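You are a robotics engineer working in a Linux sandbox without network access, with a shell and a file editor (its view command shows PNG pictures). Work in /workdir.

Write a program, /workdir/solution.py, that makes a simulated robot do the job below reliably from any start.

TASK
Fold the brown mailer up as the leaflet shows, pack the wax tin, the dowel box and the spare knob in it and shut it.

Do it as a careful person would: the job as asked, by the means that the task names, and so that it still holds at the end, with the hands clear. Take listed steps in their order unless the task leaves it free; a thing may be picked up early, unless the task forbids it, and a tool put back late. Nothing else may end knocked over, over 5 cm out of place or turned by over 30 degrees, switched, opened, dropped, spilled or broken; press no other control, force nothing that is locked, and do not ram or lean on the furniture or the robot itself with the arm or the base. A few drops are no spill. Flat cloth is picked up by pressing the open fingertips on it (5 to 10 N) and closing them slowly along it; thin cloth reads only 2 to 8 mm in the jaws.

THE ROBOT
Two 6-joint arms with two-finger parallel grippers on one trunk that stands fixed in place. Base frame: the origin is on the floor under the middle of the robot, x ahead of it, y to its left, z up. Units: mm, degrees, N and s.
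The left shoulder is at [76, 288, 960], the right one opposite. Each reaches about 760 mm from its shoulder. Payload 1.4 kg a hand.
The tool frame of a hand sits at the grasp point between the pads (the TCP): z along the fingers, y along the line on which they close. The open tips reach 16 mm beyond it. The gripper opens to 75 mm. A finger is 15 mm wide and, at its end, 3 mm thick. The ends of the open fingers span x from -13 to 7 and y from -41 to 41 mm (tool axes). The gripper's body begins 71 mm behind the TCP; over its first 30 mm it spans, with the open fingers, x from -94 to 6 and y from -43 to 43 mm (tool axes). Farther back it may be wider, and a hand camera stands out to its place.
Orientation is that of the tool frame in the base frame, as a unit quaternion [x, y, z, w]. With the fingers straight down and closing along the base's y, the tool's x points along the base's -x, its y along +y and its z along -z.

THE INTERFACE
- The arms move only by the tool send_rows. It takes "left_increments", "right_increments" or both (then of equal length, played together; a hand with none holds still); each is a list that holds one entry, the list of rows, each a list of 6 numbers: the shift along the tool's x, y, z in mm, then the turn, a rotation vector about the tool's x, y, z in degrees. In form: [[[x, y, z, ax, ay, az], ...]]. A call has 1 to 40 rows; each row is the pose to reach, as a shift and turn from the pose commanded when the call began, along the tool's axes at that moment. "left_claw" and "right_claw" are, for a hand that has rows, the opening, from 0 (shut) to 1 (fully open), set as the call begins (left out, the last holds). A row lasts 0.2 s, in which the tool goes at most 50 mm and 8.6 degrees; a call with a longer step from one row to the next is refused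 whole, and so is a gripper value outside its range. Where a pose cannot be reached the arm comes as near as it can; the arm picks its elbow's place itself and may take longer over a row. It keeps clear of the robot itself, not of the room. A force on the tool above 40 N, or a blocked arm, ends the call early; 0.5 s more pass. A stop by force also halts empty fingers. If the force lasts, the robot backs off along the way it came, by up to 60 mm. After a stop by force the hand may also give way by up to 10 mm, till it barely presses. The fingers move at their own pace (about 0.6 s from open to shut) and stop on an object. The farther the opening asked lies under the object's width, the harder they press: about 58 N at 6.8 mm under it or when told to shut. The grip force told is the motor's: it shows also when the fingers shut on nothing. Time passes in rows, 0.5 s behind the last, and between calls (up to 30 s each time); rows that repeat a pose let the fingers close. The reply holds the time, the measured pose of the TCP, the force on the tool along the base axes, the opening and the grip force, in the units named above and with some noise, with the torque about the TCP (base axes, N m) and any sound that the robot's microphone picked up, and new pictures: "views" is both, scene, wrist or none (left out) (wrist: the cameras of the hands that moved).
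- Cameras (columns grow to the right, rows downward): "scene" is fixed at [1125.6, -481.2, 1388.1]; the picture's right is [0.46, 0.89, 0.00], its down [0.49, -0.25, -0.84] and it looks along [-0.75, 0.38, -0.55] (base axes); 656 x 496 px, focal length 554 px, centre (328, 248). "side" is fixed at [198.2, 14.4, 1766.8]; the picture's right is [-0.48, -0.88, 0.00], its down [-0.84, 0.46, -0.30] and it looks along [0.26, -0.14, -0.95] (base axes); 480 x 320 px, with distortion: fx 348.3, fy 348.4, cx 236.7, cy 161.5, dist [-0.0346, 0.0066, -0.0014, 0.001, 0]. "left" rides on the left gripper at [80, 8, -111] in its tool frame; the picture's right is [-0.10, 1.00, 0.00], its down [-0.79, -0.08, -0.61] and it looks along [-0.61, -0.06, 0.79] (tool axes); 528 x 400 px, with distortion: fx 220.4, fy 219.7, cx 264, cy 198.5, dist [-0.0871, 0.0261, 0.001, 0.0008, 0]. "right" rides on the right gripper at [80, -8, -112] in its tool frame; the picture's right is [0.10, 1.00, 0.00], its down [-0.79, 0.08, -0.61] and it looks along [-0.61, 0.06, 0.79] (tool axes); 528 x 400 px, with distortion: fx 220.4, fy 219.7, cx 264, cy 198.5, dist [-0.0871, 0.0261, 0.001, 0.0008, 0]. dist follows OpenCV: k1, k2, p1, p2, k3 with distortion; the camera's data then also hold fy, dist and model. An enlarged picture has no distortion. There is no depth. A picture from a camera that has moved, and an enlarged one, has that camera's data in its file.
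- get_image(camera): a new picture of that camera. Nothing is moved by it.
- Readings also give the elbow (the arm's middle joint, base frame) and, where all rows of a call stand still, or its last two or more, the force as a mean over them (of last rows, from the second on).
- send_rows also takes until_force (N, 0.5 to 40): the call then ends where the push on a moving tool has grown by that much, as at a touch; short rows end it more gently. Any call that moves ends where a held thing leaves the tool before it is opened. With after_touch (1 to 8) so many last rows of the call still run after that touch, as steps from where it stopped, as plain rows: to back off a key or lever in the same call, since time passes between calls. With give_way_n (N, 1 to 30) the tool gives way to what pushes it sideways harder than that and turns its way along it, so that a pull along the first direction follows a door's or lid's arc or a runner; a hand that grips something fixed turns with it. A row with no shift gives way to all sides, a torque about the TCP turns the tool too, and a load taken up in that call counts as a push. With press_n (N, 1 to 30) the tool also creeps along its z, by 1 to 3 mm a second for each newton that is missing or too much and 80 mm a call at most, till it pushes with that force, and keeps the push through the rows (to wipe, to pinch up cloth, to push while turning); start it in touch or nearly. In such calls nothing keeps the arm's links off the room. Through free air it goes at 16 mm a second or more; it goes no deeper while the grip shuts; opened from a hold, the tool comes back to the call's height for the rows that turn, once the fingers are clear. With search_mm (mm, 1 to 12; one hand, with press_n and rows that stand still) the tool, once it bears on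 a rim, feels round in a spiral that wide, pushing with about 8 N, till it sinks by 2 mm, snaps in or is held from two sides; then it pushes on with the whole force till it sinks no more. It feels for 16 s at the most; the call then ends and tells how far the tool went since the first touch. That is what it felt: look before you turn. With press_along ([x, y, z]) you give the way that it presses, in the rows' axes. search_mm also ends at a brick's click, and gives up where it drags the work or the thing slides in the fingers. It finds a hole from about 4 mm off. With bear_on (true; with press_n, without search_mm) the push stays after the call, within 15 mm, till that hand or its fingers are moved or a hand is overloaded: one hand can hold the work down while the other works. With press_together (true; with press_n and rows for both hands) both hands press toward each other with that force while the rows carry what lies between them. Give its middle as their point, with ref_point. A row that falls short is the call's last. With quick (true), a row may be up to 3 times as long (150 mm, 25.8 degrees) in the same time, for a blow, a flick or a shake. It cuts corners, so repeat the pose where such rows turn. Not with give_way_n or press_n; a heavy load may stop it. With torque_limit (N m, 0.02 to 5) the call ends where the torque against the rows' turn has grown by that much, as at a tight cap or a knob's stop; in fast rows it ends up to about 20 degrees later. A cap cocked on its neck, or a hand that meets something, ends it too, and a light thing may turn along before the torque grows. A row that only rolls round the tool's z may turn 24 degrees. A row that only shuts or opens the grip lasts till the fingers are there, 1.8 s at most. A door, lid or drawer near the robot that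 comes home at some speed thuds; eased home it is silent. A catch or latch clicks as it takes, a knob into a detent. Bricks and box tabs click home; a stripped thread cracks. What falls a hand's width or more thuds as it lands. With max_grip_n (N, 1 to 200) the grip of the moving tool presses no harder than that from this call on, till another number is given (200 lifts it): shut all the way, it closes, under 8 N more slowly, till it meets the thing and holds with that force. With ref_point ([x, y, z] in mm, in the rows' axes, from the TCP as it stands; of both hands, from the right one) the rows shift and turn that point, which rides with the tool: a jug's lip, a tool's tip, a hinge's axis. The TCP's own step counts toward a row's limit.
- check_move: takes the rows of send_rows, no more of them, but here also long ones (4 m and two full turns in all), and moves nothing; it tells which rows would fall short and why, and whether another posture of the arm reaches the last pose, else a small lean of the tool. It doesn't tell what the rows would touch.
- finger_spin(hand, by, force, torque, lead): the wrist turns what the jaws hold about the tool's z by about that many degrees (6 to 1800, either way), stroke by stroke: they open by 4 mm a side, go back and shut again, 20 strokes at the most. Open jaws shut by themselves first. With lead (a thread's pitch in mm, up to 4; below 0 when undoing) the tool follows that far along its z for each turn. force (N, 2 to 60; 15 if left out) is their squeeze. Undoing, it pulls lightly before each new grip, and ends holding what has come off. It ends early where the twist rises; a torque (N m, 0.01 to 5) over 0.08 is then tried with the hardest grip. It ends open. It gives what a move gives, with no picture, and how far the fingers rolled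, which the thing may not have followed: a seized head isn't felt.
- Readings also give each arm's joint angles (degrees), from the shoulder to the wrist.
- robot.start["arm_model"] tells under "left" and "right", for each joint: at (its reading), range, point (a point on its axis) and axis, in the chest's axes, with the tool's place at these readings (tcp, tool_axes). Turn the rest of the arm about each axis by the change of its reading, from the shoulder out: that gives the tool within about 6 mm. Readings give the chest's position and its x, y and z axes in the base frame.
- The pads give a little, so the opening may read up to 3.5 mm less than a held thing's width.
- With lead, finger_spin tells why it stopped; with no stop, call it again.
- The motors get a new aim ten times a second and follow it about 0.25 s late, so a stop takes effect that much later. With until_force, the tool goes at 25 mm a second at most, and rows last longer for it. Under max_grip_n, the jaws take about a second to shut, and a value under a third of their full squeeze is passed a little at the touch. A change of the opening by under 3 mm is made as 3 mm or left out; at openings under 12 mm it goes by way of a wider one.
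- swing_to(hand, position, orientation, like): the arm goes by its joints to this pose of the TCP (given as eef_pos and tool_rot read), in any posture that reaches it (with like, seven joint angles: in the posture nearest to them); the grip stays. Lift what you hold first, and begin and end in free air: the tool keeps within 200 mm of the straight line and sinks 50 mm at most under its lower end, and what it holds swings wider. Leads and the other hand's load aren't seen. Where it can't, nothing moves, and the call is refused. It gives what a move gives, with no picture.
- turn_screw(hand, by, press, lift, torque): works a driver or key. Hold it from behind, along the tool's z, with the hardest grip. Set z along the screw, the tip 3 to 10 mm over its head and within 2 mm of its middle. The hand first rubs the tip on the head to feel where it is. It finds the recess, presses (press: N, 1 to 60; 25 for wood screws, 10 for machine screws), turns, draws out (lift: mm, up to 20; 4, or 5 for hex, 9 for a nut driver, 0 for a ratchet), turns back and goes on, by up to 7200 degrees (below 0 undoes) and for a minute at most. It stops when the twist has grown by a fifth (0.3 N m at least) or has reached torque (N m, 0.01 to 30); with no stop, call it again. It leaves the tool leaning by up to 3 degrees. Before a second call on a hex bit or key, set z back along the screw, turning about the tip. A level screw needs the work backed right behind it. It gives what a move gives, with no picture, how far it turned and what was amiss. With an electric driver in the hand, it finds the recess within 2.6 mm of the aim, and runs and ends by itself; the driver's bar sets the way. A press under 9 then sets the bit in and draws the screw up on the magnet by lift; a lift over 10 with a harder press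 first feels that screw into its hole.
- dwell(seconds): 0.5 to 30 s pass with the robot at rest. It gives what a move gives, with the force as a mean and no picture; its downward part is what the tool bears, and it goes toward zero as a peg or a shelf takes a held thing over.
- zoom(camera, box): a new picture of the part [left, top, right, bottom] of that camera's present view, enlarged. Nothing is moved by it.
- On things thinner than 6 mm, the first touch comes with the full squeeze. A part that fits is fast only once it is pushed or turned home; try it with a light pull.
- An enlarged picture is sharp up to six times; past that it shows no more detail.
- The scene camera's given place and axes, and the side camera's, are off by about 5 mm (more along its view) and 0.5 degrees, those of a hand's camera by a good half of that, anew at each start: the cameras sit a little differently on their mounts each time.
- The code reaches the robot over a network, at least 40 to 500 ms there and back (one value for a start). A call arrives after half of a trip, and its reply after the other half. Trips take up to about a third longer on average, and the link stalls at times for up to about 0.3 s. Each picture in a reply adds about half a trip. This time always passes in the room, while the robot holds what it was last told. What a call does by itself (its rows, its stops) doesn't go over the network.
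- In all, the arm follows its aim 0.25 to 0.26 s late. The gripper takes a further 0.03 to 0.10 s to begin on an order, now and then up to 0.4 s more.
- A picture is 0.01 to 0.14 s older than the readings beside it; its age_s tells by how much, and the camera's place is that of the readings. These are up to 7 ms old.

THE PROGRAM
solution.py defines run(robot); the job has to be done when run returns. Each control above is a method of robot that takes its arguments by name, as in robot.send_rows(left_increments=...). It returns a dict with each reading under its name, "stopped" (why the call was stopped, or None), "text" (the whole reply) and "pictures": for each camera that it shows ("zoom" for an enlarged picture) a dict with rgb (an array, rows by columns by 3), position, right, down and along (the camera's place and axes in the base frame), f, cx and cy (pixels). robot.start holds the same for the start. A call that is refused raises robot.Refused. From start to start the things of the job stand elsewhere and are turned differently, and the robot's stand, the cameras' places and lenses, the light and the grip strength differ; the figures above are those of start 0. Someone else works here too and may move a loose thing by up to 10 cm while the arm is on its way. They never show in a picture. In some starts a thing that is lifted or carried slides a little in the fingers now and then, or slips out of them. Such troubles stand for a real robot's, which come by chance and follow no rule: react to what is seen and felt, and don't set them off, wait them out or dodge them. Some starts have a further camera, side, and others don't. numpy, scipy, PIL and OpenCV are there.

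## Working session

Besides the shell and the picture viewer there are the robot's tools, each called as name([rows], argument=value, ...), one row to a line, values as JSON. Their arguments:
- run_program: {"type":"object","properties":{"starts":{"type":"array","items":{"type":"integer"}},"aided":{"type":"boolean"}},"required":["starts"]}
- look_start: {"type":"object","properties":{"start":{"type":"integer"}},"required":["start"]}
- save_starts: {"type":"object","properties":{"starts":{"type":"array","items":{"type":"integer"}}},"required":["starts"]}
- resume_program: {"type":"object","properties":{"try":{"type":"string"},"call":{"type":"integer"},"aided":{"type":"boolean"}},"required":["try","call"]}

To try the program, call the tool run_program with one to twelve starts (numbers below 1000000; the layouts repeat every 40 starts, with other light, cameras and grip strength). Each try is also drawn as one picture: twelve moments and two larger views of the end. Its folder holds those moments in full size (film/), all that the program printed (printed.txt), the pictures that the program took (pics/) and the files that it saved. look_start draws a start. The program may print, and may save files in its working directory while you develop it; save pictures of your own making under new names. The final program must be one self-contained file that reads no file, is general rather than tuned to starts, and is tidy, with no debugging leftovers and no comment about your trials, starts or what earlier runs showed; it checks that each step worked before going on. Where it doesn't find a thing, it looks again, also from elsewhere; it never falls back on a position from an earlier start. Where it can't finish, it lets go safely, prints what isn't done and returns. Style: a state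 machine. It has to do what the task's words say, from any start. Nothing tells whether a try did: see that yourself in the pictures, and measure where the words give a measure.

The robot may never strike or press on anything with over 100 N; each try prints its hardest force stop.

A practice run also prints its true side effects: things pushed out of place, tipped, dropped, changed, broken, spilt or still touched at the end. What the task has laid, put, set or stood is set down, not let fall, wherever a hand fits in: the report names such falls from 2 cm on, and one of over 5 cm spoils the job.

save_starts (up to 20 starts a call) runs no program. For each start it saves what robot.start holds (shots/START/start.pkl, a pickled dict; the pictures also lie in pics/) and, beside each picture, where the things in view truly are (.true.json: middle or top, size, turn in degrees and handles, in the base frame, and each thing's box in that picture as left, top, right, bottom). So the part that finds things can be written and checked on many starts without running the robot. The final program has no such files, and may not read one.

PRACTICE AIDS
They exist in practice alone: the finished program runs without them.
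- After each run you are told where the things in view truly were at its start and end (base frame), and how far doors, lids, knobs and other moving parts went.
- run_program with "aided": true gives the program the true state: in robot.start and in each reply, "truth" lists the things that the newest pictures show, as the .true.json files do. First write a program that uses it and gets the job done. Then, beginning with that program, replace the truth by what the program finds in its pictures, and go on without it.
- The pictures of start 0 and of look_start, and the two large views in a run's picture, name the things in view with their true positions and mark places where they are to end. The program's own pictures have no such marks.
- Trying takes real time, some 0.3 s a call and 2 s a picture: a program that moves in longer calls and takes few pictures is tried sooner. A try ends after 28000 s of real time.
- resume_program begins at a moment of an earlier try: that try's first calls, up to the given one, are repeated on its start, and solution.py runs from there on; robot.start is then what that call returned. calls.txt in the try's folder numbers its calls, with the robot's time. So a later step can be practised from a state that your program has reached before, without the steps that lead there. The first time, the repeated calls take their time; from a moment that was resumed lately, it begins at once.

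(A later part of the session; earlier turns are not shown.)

run_program(starts=[101,102,103,104,105,106])

```text
start 101: the program ran to its end; ended at 918 s after 534 calls; force stops 0; side effects: none; picture: runs/096_start101/film.png
truly, at the start (base frame, mm): brown mailer middle [447.0, -91.0, 741.0], turned -145.0 degrees; wax tin middle [469.0, 294.0, 750.0], turned -140.0 degrees; brown mailer inside top [450.0, -94.0, 742.0], turned -145.0 degrees; dowel box middle [551.0, -460.0, 750.0], turned 164.0 degrees; spare knob middle [309.0, -338.0, 751.0], turned 171.0 degrees; brown mailer right inner wall middle [299.0, -195.0, 741.0], turned to 0.0 degrees (shut 90.0, open 0.0); brown mailer right wall top middle [323.0, -178.0, 741.0], turned to 0.0 degrees (shut 90.0, open 0.0); brown mailer right back ear middle [398.0, -225.0, 741.0], turned to 0.0 degrees (shut 90.0, open 0.0); brown mailer right outer wall middle [347.0, -162.0, 741.0], turned to -0.0 degrees (shut 90.0, open 0.0); brown mailer front wall middle [400.0, -23.0, 741.0], turned to 0.0 degrees (shut 90.0, open 0.0); brown mailer right front ear middle [304.0, -92.0, 741.0], turned to -0.0 degrees (shut 90.0, open 0.0); brown mailer right lid wing middle [455.0, -289.0, 741.0], turned to 0.0 degrees (shut 90.0, open 0.0); brown mailer back wall middle [495.0, -159.0, 741.0], turned to -0.0 degrees (shut 90.0, open 0.0); brown mailer left front ear middle [497.0, 44.0, 741.0], turned to -0.0 degrees (shut 90.0, open 0.0); brown mailer lid middle [542.0, -226.0, 741.0], turned to -0.0 degrees (shut 90.0, open 0.0); brown mailer left outer wall middle [548.0, -20.0, 741.0], turned to -0.0 degrees (shut 90.0, open 0.0)
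truly, at the end (base frame, mm): brown mailer middle [370.0, -4.0, 741.0], turned -98.0 degrees; wax tin middle [387.0, 31.0, 752.0], turned -118.0 degrees; brown mailer inside top [374.0, -5.0, 742.0], turned -98.0 degrees; dowel box middle [364.0, -47.0, 752.0], turned 175.0 degrees; spare knob middle [348.0, 1.0, 753.0], turned 134.0 degrees; brown mailer right wall top middle [357.0, -97.0, 795.0], turned to 87.4 degrees (shut 90.0, open 0.0); brown mailer left wall top middle [384.0, 89.0, 795.0], turned to 87.1 degrees (shut 90.0, open 0.0); brown mailer right front ear middle [325.0, -92.0, 767.0], turned to 89.5 degrees (shut 90.0, open 0.0); brown mailer right lid wing middle [357.0, -87.0, 773.0], turned to 101.0 degrees (shut 90.0, open 0.0); brown mailer right outer wall middle [356.0, -99.0, 768.0], turned to 89.5 degrees (shut 90.0, open 0.0); brown mailer right inner wall middle [357.0, -94.0, 769.0], turned to 91.8 degrees (shut 90.0, open 0.0); brown mailer right back ear middle [387.0, -101.0, 766.0], turned to 89.5 degrees (shut 90.0, open 0.0); brown mailer left front ear middle [352.0, 93.0, 767.0], turned to 89.5 degrees (shut 90.0, open 0.0); brown mailer lid middle [370.0, -4.0, 793.0], turned to 90.8 degrees (shut 90.0, open 0.0); brown mailer left lid wing middle [381.0, 79.0, 773.0], turned to 100.1 degrees (shut 90.0, open 0.0); brown mailer left outer wall middle [384.0, 91.0, 768.0], turned to 89.5 degrees (shut 90.0, open 0.0)
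truly, parts that move: brown mailer right inner wall turns from 90 (shut) to 0 (open) degrees: 0 at the start, 0 to 107.8 on the way, 91.8 at the end; brown mailer right wall top turns from 90 (shut) to 0 (open) degrees: 0 at the start, -0.4 to 101 on the way, 87.4 at the end; brown mailer right back ear turns from 90 (shut) to 0 (open) degrees: 0 at the start, -3.3 to 152.7 on the way, 89.5 at the end; brown mailer right outer wall turns from 90 (shut) to 0 (open) degrees: -0 at the start, -2.2 to 90.5 on the way, 89.5 at the end; brown mailer front wall turns from 90 (shut) to 0 (open) degrees: 0 at the start, -24 to 147.1 on the way, 89 at the end; brown mailer right front ear turns from 90 (shut) to 0 (open) degrees: -0 at the start, -13.2 to 152.8 on the way, 89.5 at the end; brown mailer right lid wing turns from 90 (shut) to 0 (open) degrees: 0 at the start, 0 to 169.9 on the way, 101 at the end; brown mailer back wall turns from 90 (shut) to 0 (open) degrees: -0 at the start, -0 to 143.6 on the way, 91.4 at the end
The mailer is folded, packed and shut.

start 102: the program ran to its end; ended at 1134 s after 581 calls; force stops 0; side effects: none; picture: runs/096_start102/film.png
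truly, at the start (base frame, mm): brown mailer middle [360.0, -5.0, 741.0], turned -88.0 degrees; wax tin middle [550.0, 217.0, 750.0], turned 31.0 degrees; brown mailer inside top [364.0, -5.0, 742.0], turned -88.0 degrees; dowel box middle [420.0, -356.0, 750.0], turned -15.0 degrees; spare knob middle [497.0, -207.0, 751.0], turned -28.0 degrees; brown mailer right inner wall middle [368.0, -186.0, 741.0], turned to 0.0 degrees (shut 90.0, open 0.0); brown mailer right wall top middle [366.0, -157.0, 741.0], turned to 0.0 degrees (shut 90.0, open 0.0); brown mailer left front ear middle [274.0, 109.0, 741.0], turned to -0.0 degrees (shut 90.0, open 0.0); brown mailer left outer wall middle [355.0, 118.0, 741.0], turned to 0.0 degrees (shut 90.0, open 0.0); brown mailer left wall top middle [354.0, 147.0, 741.0], turned to 0.0 degrees (shut 90.0, open 0.0); brown mailer right outer wall middle [365.0, -128.0, 741.0], turned to 0.0 degrees (shut 90.0, open 0.0); brown mailer left inner wall middle [352.0, 176.0, 741.0], turned to 0.0 degrees (shut 90.0, open 0.0); brown mailer right front ear middle [284.0, -127.0, 741.0], turned to -0.0 degrees (shut 90.0, open 0.0); brown mailer right back ear middle [446.0, -120.0, 741.0], turned to 0.0 degrees (shut 90.0, open 0.0); brown mailer front wall middle [277.0, -9.0, 741.0], turned to 0.0 degrees (shut 90.0, open 0.0); brown mailer left back ear middle [436.0, 116.0, 741.0], turned to 0.0 degrees (shut 90.0, open 0.0)
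truly, at the end (base frame, mm): brown mailer middle [380.0, 0.0, 741.0], turned -94.0 degrees; wax tin middle [397.0, 35.0, 752.0], turned 55.0 degrees; brown mailer inside top [384.0, 0.0, 742.0], turned -94.0 degrees; spare knob middle [357.0, 3.0, 753.0], turned -63.0 degrees; brown mailer right wall top middle [373.0, -93.0, 795.0], turned to 87.3 degrees (shut 90.0, open 0.0); brown mailer right front ear middle [341.0, -91.0, 767.0], turned to 89.5 degrees (shut 90.0, open 0.0); brown mailer left wall top middle [386.0, 94.0, 795.0], turned to 87.8 degrees (shut 90.0, open 0.0); brown mailer right lid wing middle [372.0, -83.0, 773.0], turned to 101.4 degrees (shut 90.0, open 0.0); brown mailer right outer wall middle [373.0, -96.0, 768.0], turned to 89.5 degrees (shut 90.0, open 0.0); brown mailer right inner wall middle [373.0, -91.0, 769.0], turned to 92.0 degrees (shut 90.0, open 0.0); brown mailer right back ear middle [404.0, -95.0, 766.0], turned to 89.5 degrees (shut 90.0, open 0.0); brown mailer left front ear middle [355.0, 96.0, 767.0], turned to 89.5 degrees (shut 90.0, open 0.0); brown mailer lid middle [380.0, 0.0, 793.0], turned to 91.0 degrees (shut 90.0, open 0.0); brown mailer left lid wing middle [384.0, 83.0, 773.0], turned to 102.1 degrees (shut 90.0, open 0.0); brown mailer left outer wall middle [387.0, 96.0, 768.0], turned to 89.5 degrees (shut 90.0, open 0.0); brown mailer left inner wall middle [386.0, 91.0, 769.0], turned to 91.7 degrees (shut 90.0, open 0.0)
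truly, parts that move: brown mailer right inner wall turns from 90 (shut) to 0 (open) degrees: 0 at the start, 0 to 107.8 on the way, 92 at the end; brown mailer right wall top turns from 90 (shut) to 0 (open) degrees: 0 at the start, -0.6 to 101.3 on the way, 87.3 at the end; brown mailer left front ear turns from 90 (shut) to 0 (open) degrees: -0 at the start, -16.3 to 158.2 on the way, 89.5 at the end; brown mailer left outer wall turns from 90 (shut) to 0 (open) degrees: 0 at the start, -0.6 to 90.5 on the way, 89.5 at the end; brown mailer left wall top turns from 90 (shut) to 0 (open) degrees: 0 at the start, -0.1 to 103.3 on the way, 87.8 at the end; brown mailer right outer wall turns from 90 (shut) to 0 (open) degrees: 0 at the start, -2.1 to 90.4 on the way, 89.5 at the end; brown mailer left inner wall turns from 90 (shut) to 0 (open) degrees: 0 at the start, 0 to 107.9 on the way, 91.7 at the end; brown mailer right front ear turns from 90 (shut) to 0 (open) degrees: -0 at the start, -16.3 to 153.4 on the way, 89.5 at the end
The mailer is folded, packed and shut.

start 103: the program ran to its end; ended at 1124 s after 668 calls; force stops 1, the hardest at 40 N; side effects: none; picture: runs/096_start103/film.png
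truly, at the start (base frame, mm): brown mailer middle [447.0, -82.0, 741.0], turned 59.0 degrees; wax tin middle [488.0, 291.0, 750.0], turned 120.0 degrees; brown mailer inside top [444.0, -80.0, 742.0], turned 59.0 degrees; dowel box middle [389.0, -345.0, 750.0], turned -12.0 degrees; spare knob middle [542.0, -258.0, 751.0], turned -11.0 degrees; brown mailer right lid wing middle [359.0, 96.0, 741.0], turned to 0.0 degrees (shut 90.0, open 0.0); brown mailer lid middle [306.0, 3.0, 741.0], turned to -0.0 degrees (shut 90.0, open 0.0); brown mailer tuck flap middle [238.0, 43.0, 741.0], turned to -0.0 degrees (shut 90.0, open 0.0); brown mailer left inner wall middle [355.0, -237.0, 741.0], turned to 0.0 degrees (shut 90.0, open 0.0); brown mailer left wall top middle [370.0, -213.0, 741.0], turned to 0.0 degrees (shut 90.0, open 0.0); brown mailer left outer wall middle [385.0, -187.0, 741.0], turned to 0.0 degrees (shut 90.0, open 0.0); brown mailer right back ear middle [438.0, 61.0, 741.0], turned to 0.0 degrees (shut 90.0, open 0.0); brown mailer back wall middle [376.0, -39.0, 741.0], turned to -0.0 degrees (shut 90.0, open 0.0); brown mailer left back ear middle [317.0, -141.0, 741.0], turned to 0.0 degrees (shut 90.0, open 0.0); brown mailer left front ear middle [457.0, -225.0, 741.0], turned to -0.0 degrees (shut 90.0, open 0.0); brown mailer left lid wing middle [249.0, -89.0, 741.0], turned to 0.0 degrees (shut 90.0, open 0.0)
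truly, at the end (base frame, mm): brown mailer middle [369.0, 9.0, 741.0], turned -101.0 degrees; wax tin middle [385.0, 40.0, 752.0], turned 131.0 degrees; brown mailer inside top [373.0, 9.0, 742.0], turned -101.0 degrees; dowel box middle [359.0, -32.0, 752.0], turned -11.0 degrees; spare knob middle [344.0, 17.0, 753.0], turned -53.0 degrees; brown mailer right wall top middle [351.0, -83.0, 795.0], turned to 87.6 degrees (shut 90.0, open 0.0); brown mailer left wall top middle [386.0, 101.0, 795.0], turned to 88.2 degrees (shut 90.0, open 0.0); brown mailer right front ear middle [320.0, -77.0, 767.0], turned to 89.5 degrees (shut 90.0, open 0.0); brown mailer right lid wing middle [352.0, -73.0, 773.0], turned to 99.7 degrees (shut 90.0, open 0.0); brown mailer right outer wall middle [351.0, -85.0, 768.0], turned to 89.5 degrees (shut 90.0, open 0.0); brown mailer right inner wall middle [352.0, -80.0, 769.0], turned to 91.6 degrees (shut 90.0, open 0.0); brown mailer left front ear middle [354.0, 107.0, 767.0], turned to 89.5 degrees (shut 90.0, open 0.0); brown mailer right back ear middle [382.0, -88.0, 766.0], turned to 89.5 degrees (shut 90.0, open 0.0); brown mailer left lid wing middle [383.0, 92.0, 773.0], turned to 99.2 degrees (shut 90.0, open 0.0); brown mailer left outer wall middle [386.0, 104.0, 768.0], turned to 89.5 degrees (shut 90.0, open 0.0); brown mailer left inner wall middle [385.0, 99.0, 769.0], turned to 91.7 degrees (shut 90.0, open 0.0)
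truly, parts that move: brown mailer right lid wing turns from 90 (shut) to 0 (open) degrees: 0 at the start, 0 to 167.8 on the way, 99.7 at the end; brown mailer lid turns from 90 (shut) to 0 (open) degrees: -0 at the start, -34.6 to 90.8 on the way, 90.8 at the end; brown mailer tuck flap turns from 90 (shut) to 0 (open) degrees: -0 at the start, -3.5 to 114.7 on the way, 88.8 at the end; brown mailer left inner wall turns from 90 (shut) to 0 (open) degrees: 0 at the start, 0 to 108.3 on the way, 91.7 at the end; brown mailer left wall top turns from 90 (shut) to 0 (open) degrees: 0 at the start, -0.1 to 103.4 on the way, 88.2 at the end; brown mailer left outer wall turns from 90 (shut) to 0 (open) degrees: 0 at the start, -0.8 to 90.5 on the way, 89.5 at the end; brown mailer right back ear turns from 90 (shut) to 0 (open) degrees: 0 at the start, -3.1 to 150.8 on the way, 89.5 at the end; brown mailer back wall turns from 90 (shut) to 0 (open) degrees: -0 at the start, -0.4 to 143.3 on the way, 91.4 at the end
In "pack": a move was stopped (stopped in row 6 (left hand): the held thing left the tool; the commanded pose is now the measured one).
The mailer is folded, packed and shut.

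start 104: the program ran to its end; ended at 1151 s after 558 calls; force stops 0; side effects: none; picture: runs/096_start104/film.png
truly, at the start (base frame, mm): brown mailer middle [437.0, -56.0, 741.0], turned -116.0 degrees; wax tin middle [580.0, 270.0, 750.0], turned 141.0 degrees; brown mailer inside top [440.0, -58.0, 742.0], turned -116.0 degrees; dowel box middle [523.0, -357.0, 750.0], turned 73.0 degrees; spare knob middle [595.0, -367.0, 751.0], turned -118.0 degrees; brown mailer front wall middle [362.0, -20.0, 741.0], turned to 0.0 degrees (shut 90.0, open 0.0); brown mailer left front ear middle [415.0, 85.0, 741.0], turned to -0.0 degrees (shut 90.0, open 0.0); brown mailer right front ear middle [312.0, -127.0, 741.0], turned to -0.0 degrees (shut 90.0, open 0.0); brown mailer left outer wall middle [490.0, 54.0, 741.0], turned to 0.0 degrees (shut 90.0, open 0.0); brown mailer left wall top middle [503.0, 81.0, 741.0], turned to 0.0 degrees (shut 90.0, open 0.0); brown mailer left inner wall middle [516.0, 107.0, 741.0], turned to 0.0 degrees (shut 90.0, open 0.0); brown mailer right outer wall middle [383.0, -167.0, 741.0], turned to 0.0 degrees (shut 90.0, open 0.0); brown mailer right wall top middle [370.0, -193.0, 741.0], turned to 0.0 degrees (shut 90.0, open 0.0); brown mailer back wall middle [511.0, -93.0, 741.0], turned to -0.0 degrees (shut 90.0, open 0.0); brown mailer left back ear middle [561.0, 14.0, 741.0], turned to 0.0 degrees (shut 90.0, open 0.0); brown mailer right inner wall middle [358.0, -219.0, 741.0], turned to 0.0 degrees (shut 90.0, open 0.0)
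truly, at the end (base frame, mm): brown mailer middle [371.0, -1.0, 741.0], turned -98.0 degrees; wax tin middle [387.0, 32.0, 752.0], turned 162.0 degrees; brown mailer inside top [375.0, -2.0, 742.0], turned -98.0 degrees; dowel box middle [359.0, -42.0, 752.0], turned 172.0 degrees; spare knob middle [348.0, 6.0, 753.0], turned -156.0 degrees; brown mailer right wall top middle [358.0, -94.0, 795.0], turned to 87.9 degrees (shut 90.0, open 0.0); brown mailer left wall top middle [384.0, 92.0, 795.0], turned to 88.0 degrees (shut 90.0, open 0.0); brown mailer right front ear middle [327.0, -90.0, 767.0], turned to 89.5 degrees (shut 90.0, open 0.0); brown mailer right lid wing middle [358.0, -83.0, 773.0], turned to 102.4 degrees (shut 90.0, open 0.0); brown mailer right outer wall middle [358.0, -96.0, 768.0], turned to 89.5 degrees (shut 90.0, open 0.0); brown mailer right inner wall middle [359.0, -91.0, 769.0], turned to 91.4 degrees (shut 90.0, open 0.0); brown mailer left front ear middle [352.0, 96.0, 767.0], turned to 89.5 degrees (shut 90.0, open 0.0); brown mailer right back ear middle [389.0, -98.0, 766.0], turned to 89.5 degrees (shut 90.0, open 0.0); brown mailer left lid wing middle [381.0, 82.0, 773.0], turned to 101.1 degrees (shut 90.0, open 0.0); brown mailer left outer wall middle [384.0, 94.0, 768.0], turned to 89.5 degrees (shut 90.0, open 0.0); brown mailer left inner wall middle [383.0, 89.0, 769.0], turned to 92.1 degrees (shut 90.0, open 0.0)
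truly, parts that move: brown mailer front wall turns from 90 (shut) to 0 (open) degrees: 0 at the start, -26 to 147 on the way, 89 at the end; brown mailer left front ear turns from 90 (shut) to 0 (open) degrees: -0 at the start, -13 to 154 on the way, 89.5 at the end; brown mailer right front ear turns from 90 (shut) to 0 (open) degrees: -0 at the start, -13 to 157 on the way, 89.5 at the end; brown mailer left outer wall turns from 90 (shut) to 0 (open) degrees: 0 at the start, -0.5 to 90.5 on the way, 89.5 at the end; brown mailer left wall top turns from 90 (shut) to 0 (open) degrees: 0 at the start, -0.1 to 103.3 on the way, 88 at the end; brown mailer left inner wall turns from 90 (shut) to 0 (open) degrees: 0 at the start, 0 to 108.3 on the way, 92.1 at the end; brown mailer right outer wall turns from 90 (shut) to 0 (open) degrees: 0 at the start, -2.1 to 90.5 on the way, 89.5 at the end; brown mailer right wall top turns from 90 (shut) to 0 (open) degrees: 0 at the start, -0.4 to 102.7 on the way, 87.9 at the end
The mailer is folded, packed and shut.

start 105: the program ran to its end; ended at 1278 s after 621 calls; force stops 0; side effects: none; picture: runs/096_start105/film.png
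truly, at the start (base frame, mm): brown mailer middle [381.0, -49.0, 741.0], turned -9.0 degrees; wax tin middle [440.0, 330.0, 750.0], turned -177.0 degrees; brown mailer inside top [382.0, -45.0, 742.0], turned -9.0 degrees; dowel box middle [521.0, -449.0, 750.0], turned 57.0 degrees; spare knob middle [583.0, -252.0, 751.0], turned 123.0 degrees; brown mailer left back ear middle [277.0, 50.0, 741.0], turned to 0.0 degrees (shut 90.0, open 0.0); brown mailer left outer wall middle [260.0, -30.0, 741.0], turned to -0.0 degrees (shut 90.0, open 0.0); brown mailer left wall top middle [231.0, -26.0, 741.0], turned to -0.0 degrees (shut 90.0, open 0.0); brown mailer left inner wall middle [202.0, -21.0, 741.0], turned to -0.0 degrees (shut 90.0, open 0.0); brown mailer left lid wing middle [301.0, 132.0, 741.0], turned to 0.0 degrees (shut 90.0, open 0.0); brown mailer back wall middle [394.0, 33.0, 741.0], turned to -0.0 degrees (shut 90.0, open 0.0); brown mailer left front ear middle [252.0, -111.0, 741.0], turned to -0.0 degrees (shut 90.0, open 0.0); brown mailer lid middle [407.0, 114.0, 741.0], turned to -0.0 degrees (shut 90.0, open 0.0); brown mailer front wall middle [369.0, -131.0, 741.0], turned to 0.0 degrees (shut 90.0, open 0.0); brown mailer tuck flap middle [419.0, 192.0, 741.0], turned to -0.0 degrees (shut 90.0, open 0.0); brown mailer right front ear middle [485.0, -148.0, 741.0], turned to -0.0 degrees (shut 90.0, open 0.0)
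truly, at the end (base frame, mm): brown mailer middle [358.0, -4.0, 741.0], turned -100.0 degrees; wax tin middle [370.0, 33.0, 752.0], turned -157.0 degrees; brown mailer inside top [362.0, -5.0, 742.0], turned -100.0 degrees; dowel box middle [348.0, -44.0, 752.0], turned -9.0 degrees; spare knob middle [323.0, 7.0, 757.0], turned 137.0 degrees; brown mailer right wall top middle [342.0, -96.0, 795.0], turned to 88.1 degrees (shut 90.0, open 0.0); brown mailer left wall top middle [373.0, 88.0, 795.0], turned to 88.1 degrees (shut 90.0, open 0.0); brown mailer right lid wing middle [343.0, -86.0, 773.0], turned to 102.5 degrees (shut 90.0, open 0.0); brown mailer right front ear middle [311.0, -91.0, 767.0], turned to 89.5 degrees (shut 90.0, open 0.0); brown mailer right outer wall middle [342.0, -99.0, 768.0], turned to 89.5 degrees (shut 90.0, open 0.0); brown mailer right inner wall middle [343.0, -94.0, 769.0], turned to 92.0 degrees (shut 90.0, open 0.0); brown mailer right back ear middle [373.0, -101.0, 766.0], turned to 89.5 degrees (shut 90.0, open 0.0); brown mailer left front ear middle [342.0, 94.0, 767.0], turned to 89.5 degrees (shut 90.0, open 0.0); brown mailer lid middle [358.0, -4.0, 793.0], turned to 90.7 degrees (shut 90.0, open 0.0); brown mailer left lid wing middle [370.0, 79.0, 773.0], turned to 100.1 degrees (shut 90.0, open 0.0); brown mailer left outer wall middle [374.0, 91.0, 768.0], turned to 89.5 degrees (shut 90.0, open 0.0)
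truly, parts that move: brown mailer left back ear turns from 90 (shut) to 0 (open) degrees: 0 at the start, 0 to 150.8 on the way, 89.5 at the end; brown mailer left outer wall turns from 90 (shut) to 0 (open) degrees: -0 at the start, -1.3 to 90.5 on the way, 89.5 at the end; brown mailer left wall top turns from 90 (shut) to 0 (open) degrees: -0 at the start, -0.1 to 102 on the way, 88.1 at the end; brown mailer left inner wall turns from 90 (shut) to 0 (open) degrees: -0 at the start, -0 to 108.3 on the way, 91.5 at the end; brown mailer left lid wing turns from 90 (shut) to 0 (open) degrees: 0 at the start, 0 to 168.1 on the way, 100.1 at the end; brown mailer back wall turns from 90 (shut) to 0 (open) degrees: -0 at the start, -0.1 to 142.9 on the way, 91.4 at the end; brown mailer left front ear turns from 90 (shut) to 0 (open) degrees: -0 at the start, -10.3 to 155.1 on the way, 89.5 at the end; brown mailer lid turns from 90 (shut) to 0 (open) degrees: -0 at the start, -34.4 to 90.8 on the way, 90.7 at the end
In "clear": a move was stopped (stopped in row 6 (right hand): the held thing left the tool; the commanded pose is now the measured one).
The mailer is folded, packed and shut.

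start 106: the program ran to its end; ended at 1101 s after 588 calls; force stops 0; side effects: none; picture: runs/096_start106/film.png
truly, at the start (base frame, mm): brown mailer middle [456.0, 148.0, 741.0], turned -171.0 degrees; wax tin middle [432.0, 391.0, 750.0], turned 71.0 degrees; brown mailer inside top [456.0, 144.0, 742.0], turned -171.0 degrees; dowel box middle [423.0, -299.0, 750.0], turned 57.0 degrees; spare knob middle [272.0, -39.0, 751.0], turned -74.0 degrees; brown mailer right front ear middle [326.0, 209.0, 741.0], turned to -0.0 degrees (shut 90.0, open 0.0); brown mailer right outer wall middle [334.0, 128.0, 741.0], turned to -0.0 degrees (shut 90.0, open 0.0); brown mailer right wall top middle [305.0, 124.0, 741.0], turned to 0.0 degrees (shut 90.0, open 0.0); brown mailer right inner wall middle [277.0, 119.0, 741.0], turned to 0.0 degrees (shut 90.0, open 0.0); brown mailer right lid wing middle [376.0, -34.0, 741.0], turned to 0.0 degrees (shut 90.0, open 0.0); brown mailer front wall middle [443.0, 229.0, 741.0], turned to 0.0 degrees (shut 90.0, open 0.0); brown mailer right back ear middle [352.0, 49.0, 741.0], turned to 0.0 degrees (shut 90.0, open 0.0); brown mailer back wall middle [469.0, 66.0, 741.0], turned to -0.0 degrees (shut 90.0, open 0.0); brown mailer lid middle [482.0, -15.0, 741.0], turned to -0.0 degrees (shut 90.0, open 0.0); brown mailer left front ear middle [559.0, 247.0, 741.0], turned to -0.0 degrees (shut 90.0, open 0.0); brown mailer tuck flap middle [494.0, -93.0, 741.0], turned to -0.0 degrees (shut 90.0, open 0.0)
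truly, at the end (base frame, mm): brown mailer middle [360.0, -4.0, 741.0], turned -99.0 degrees; wax tin middle [382.0, 25.0, 752.0], turned 91.0 degrees; brown mailer inside top [364.0, -4.0, 742.0], turned -99.0 degrees; dowel box middle [353.0, -46.0, 752.0], turned -8.0 degrees; spare knob middle [341.0, 1.0, 753.0], turned -113.0 degrees; brown mailer right wall top middle [346.0, -96.0, 795.0], turned to 88.0 degrees (shut 90.0, open 0.0); brown mailer left wall top middle [373.0, 89.0, 795.0], turned to 88.4 degrees (shut 90.0, open 0.0); brown mailer right lid wing middle [346.0, -86.0, 773.0], turned to 102.1 degrees (shut 90.0, open 0.0); brown mailer right front ear middle [314.0, -91.0, 767.0], turned to 89.5 degrees (shut 90.0, open 0.0); brown mailer right outer wall middle [345.0, -99.0, 768.0], turned to 89.5 degrees (shut 90.0, open 0.0); brown mailer right inner wall middle [346.0, -93.0, 769.0], turned to 91.3 degrees (shut 90.0, open 0.0); brown mailer right back ear middle [376.0, -101.0, 766.0], turned to 89.5 degrees (shut 90.0, open 0.0); brown mailer left front ear middle [342.0, 94.0, 767.0], turned to 89.5 degrees (shut 90.0, open 0.0); brown mailer lid middle [359.0, -4.0, 793.0], turned to 90.7 degrees (shut 90.0, open 0.0); brown mailer left lid wing middle [371.0, 79.0, 773.0], turned to 101.4 degrees (shut 90.0, open 0.0); brown mailer left outer wall middle [374.0, 91.0, 768.0], turned to 89.5 degrees (shut 90.0, open 0.0)
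truly, parts that move: brown mailer right front ear turns from 90 (shut) to 0 (open) degrees: -0 at the start, -11.2 to 153.7 on the way, 89.5 at the end; brown mailer right outer wall turns from 90 (shut) to 0 (open) degrees: -0 at the start, -2.2 to 90.5 on the way, 89.5 at the end; brown mailer right wall top turns from 90 (shut) to 0 (open) degrees: 0 at the start, -0.4 to 100.9 on the way, 88 at the end; brown mailer right inner wall turns from 90 (shut) to 0 (open) degrees: 0 at the start, 0 to 108.2 on the way, 91.3 at the end; brown mailer right lid wing turns from 90 (shut) to 0 (open) degrees: 0 at the start, -0.1 to 171.6 on the way, 102.1 at the end; brown mailer front wall turns from 90 (shut) to 0 (open) degrees: 0 at the start, -23.4 to 146.2 on the way, 89 at the end; brown mailer right back ear turns from 90 (shut) to 0 (open) degrees: 0 at the start, -2.6 to 153.3 on the way, 89.5 at the end; brown mailer back wall turns from 90 (shut) to 0 (open) degrees: -0 at the start, -0.1 to 142.7 on the way, 91.4 at the end
The mailer is folded, packed and shut.
```

View /workdir/runs/096_start102/film.png

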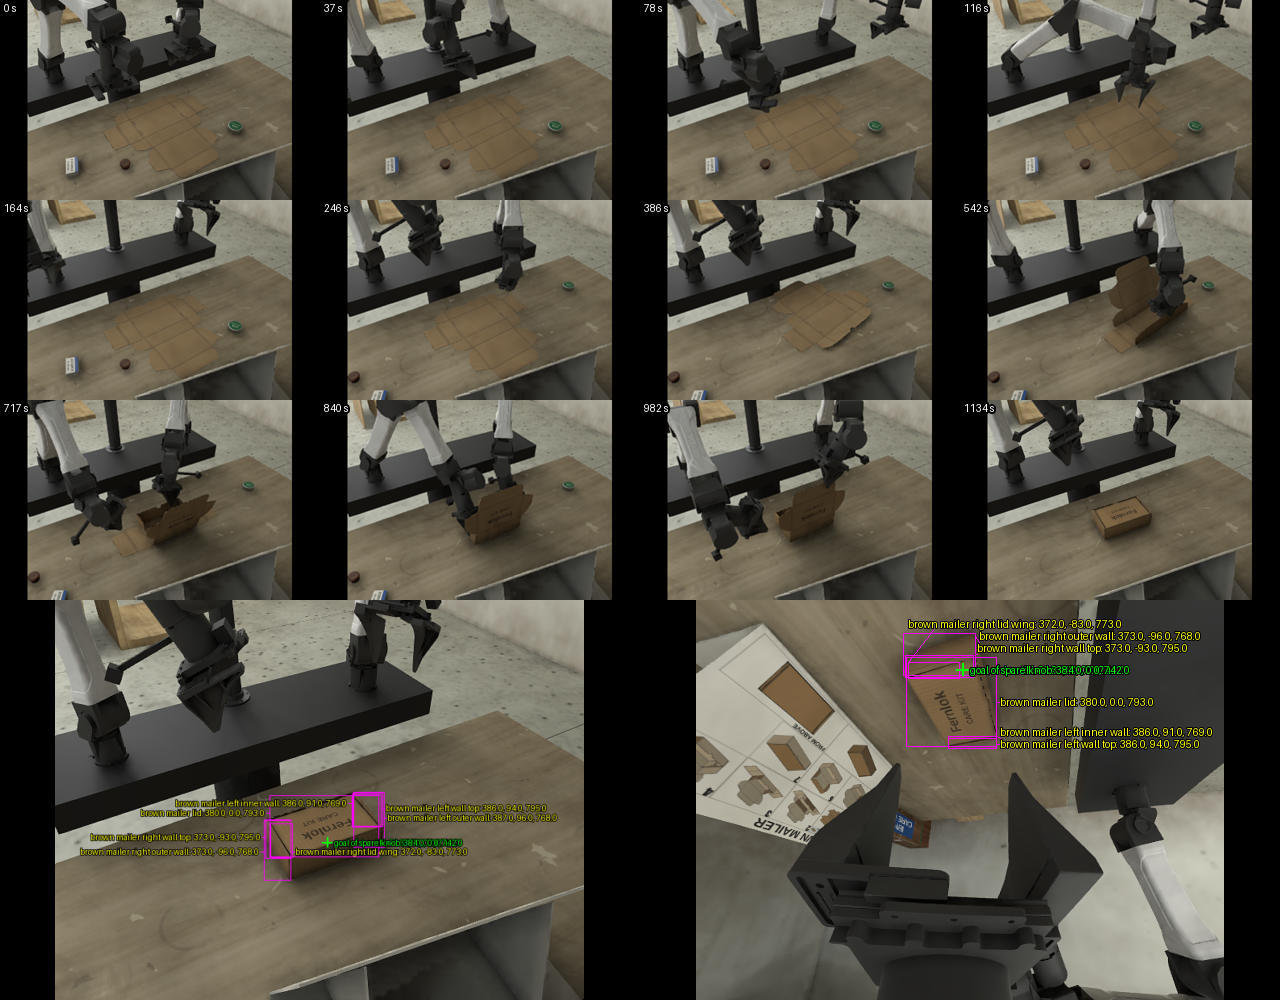

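```bash
cd /workdir; ls runs/096_start102 runs/096_start102/film; ls runs/096_start102/pics | grep png | tail -60 | tr '\n' ' '; df -h . | tail -1
```

```text
runs/096_start102:
calls.txt
film
film.png
pics
printed.txt
solution.py

runs/096_start102/film:
00_0s.png
01_37s.png
02_78s.png
03_116s.png
04_164s.png
05_246s.png
06_386s.png
07_542s.png
08_717s.png
09_840s.png
10_982s.png
11_1134s.png
403_zoom.png 409_left.png 410_zoom.png 411_zoom.png 421_zoom.png 422_zoom.png 423_zoom.png 444_zoom.png 445_zoom.png 446_zoom.png 447_zoom.png 473_zoom.png 474_zoom.png 475_zoom.png 476_zoom.png 480_right.png 485_zoom.png 486_zoom.png 487_zoom.png 494_zoom.png 495_zoom.png 496_zoom.png 497_zoom.png 501_left.png 505_left.png 510_zoom.png 511_zoom.png 512_zoom.png 518_zoom.png 519_zoom.png 520_zoom.png 521_zoom.png 525_right.png 531_zoom.png 532_zoom.png 533_zoom.png 539_zoom.png 540_zoom.png 541_zoom.png 542_zoom.png 552_zoom.png 553_zoom.png 554_zoom.png 555_zoom.png 570_zoom.png 571_zoom.png 572_zoom.png 573_zoom.png 588_zoom.png 589_zoom.png 590_zoom.png 591_zoom.png 611_zoom.png 613_zoom.png 614_zoom.png 615_zoom.png 633_zoom.png 634_zoom.png 635_zoom.png 636_zoom.png /dev/vda        252G  8.8G   73G  11% /
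```

```bash
cd /workdir; python - <<'E'
import cv2,numpy as np
ims=[cv2.imread(f'runs/096_start102/pics/{n}_zoom.png') for n in (539,540,542,633,634,636)]
ims=[cv2.resize(i,(360,280)) for i in ims]
cv2.imwrite('/tmp/v.png',np.vstack([np.hstack(ims[:3]),np.hstack(ims[3:])]))
E
```

```text
(no output)
```

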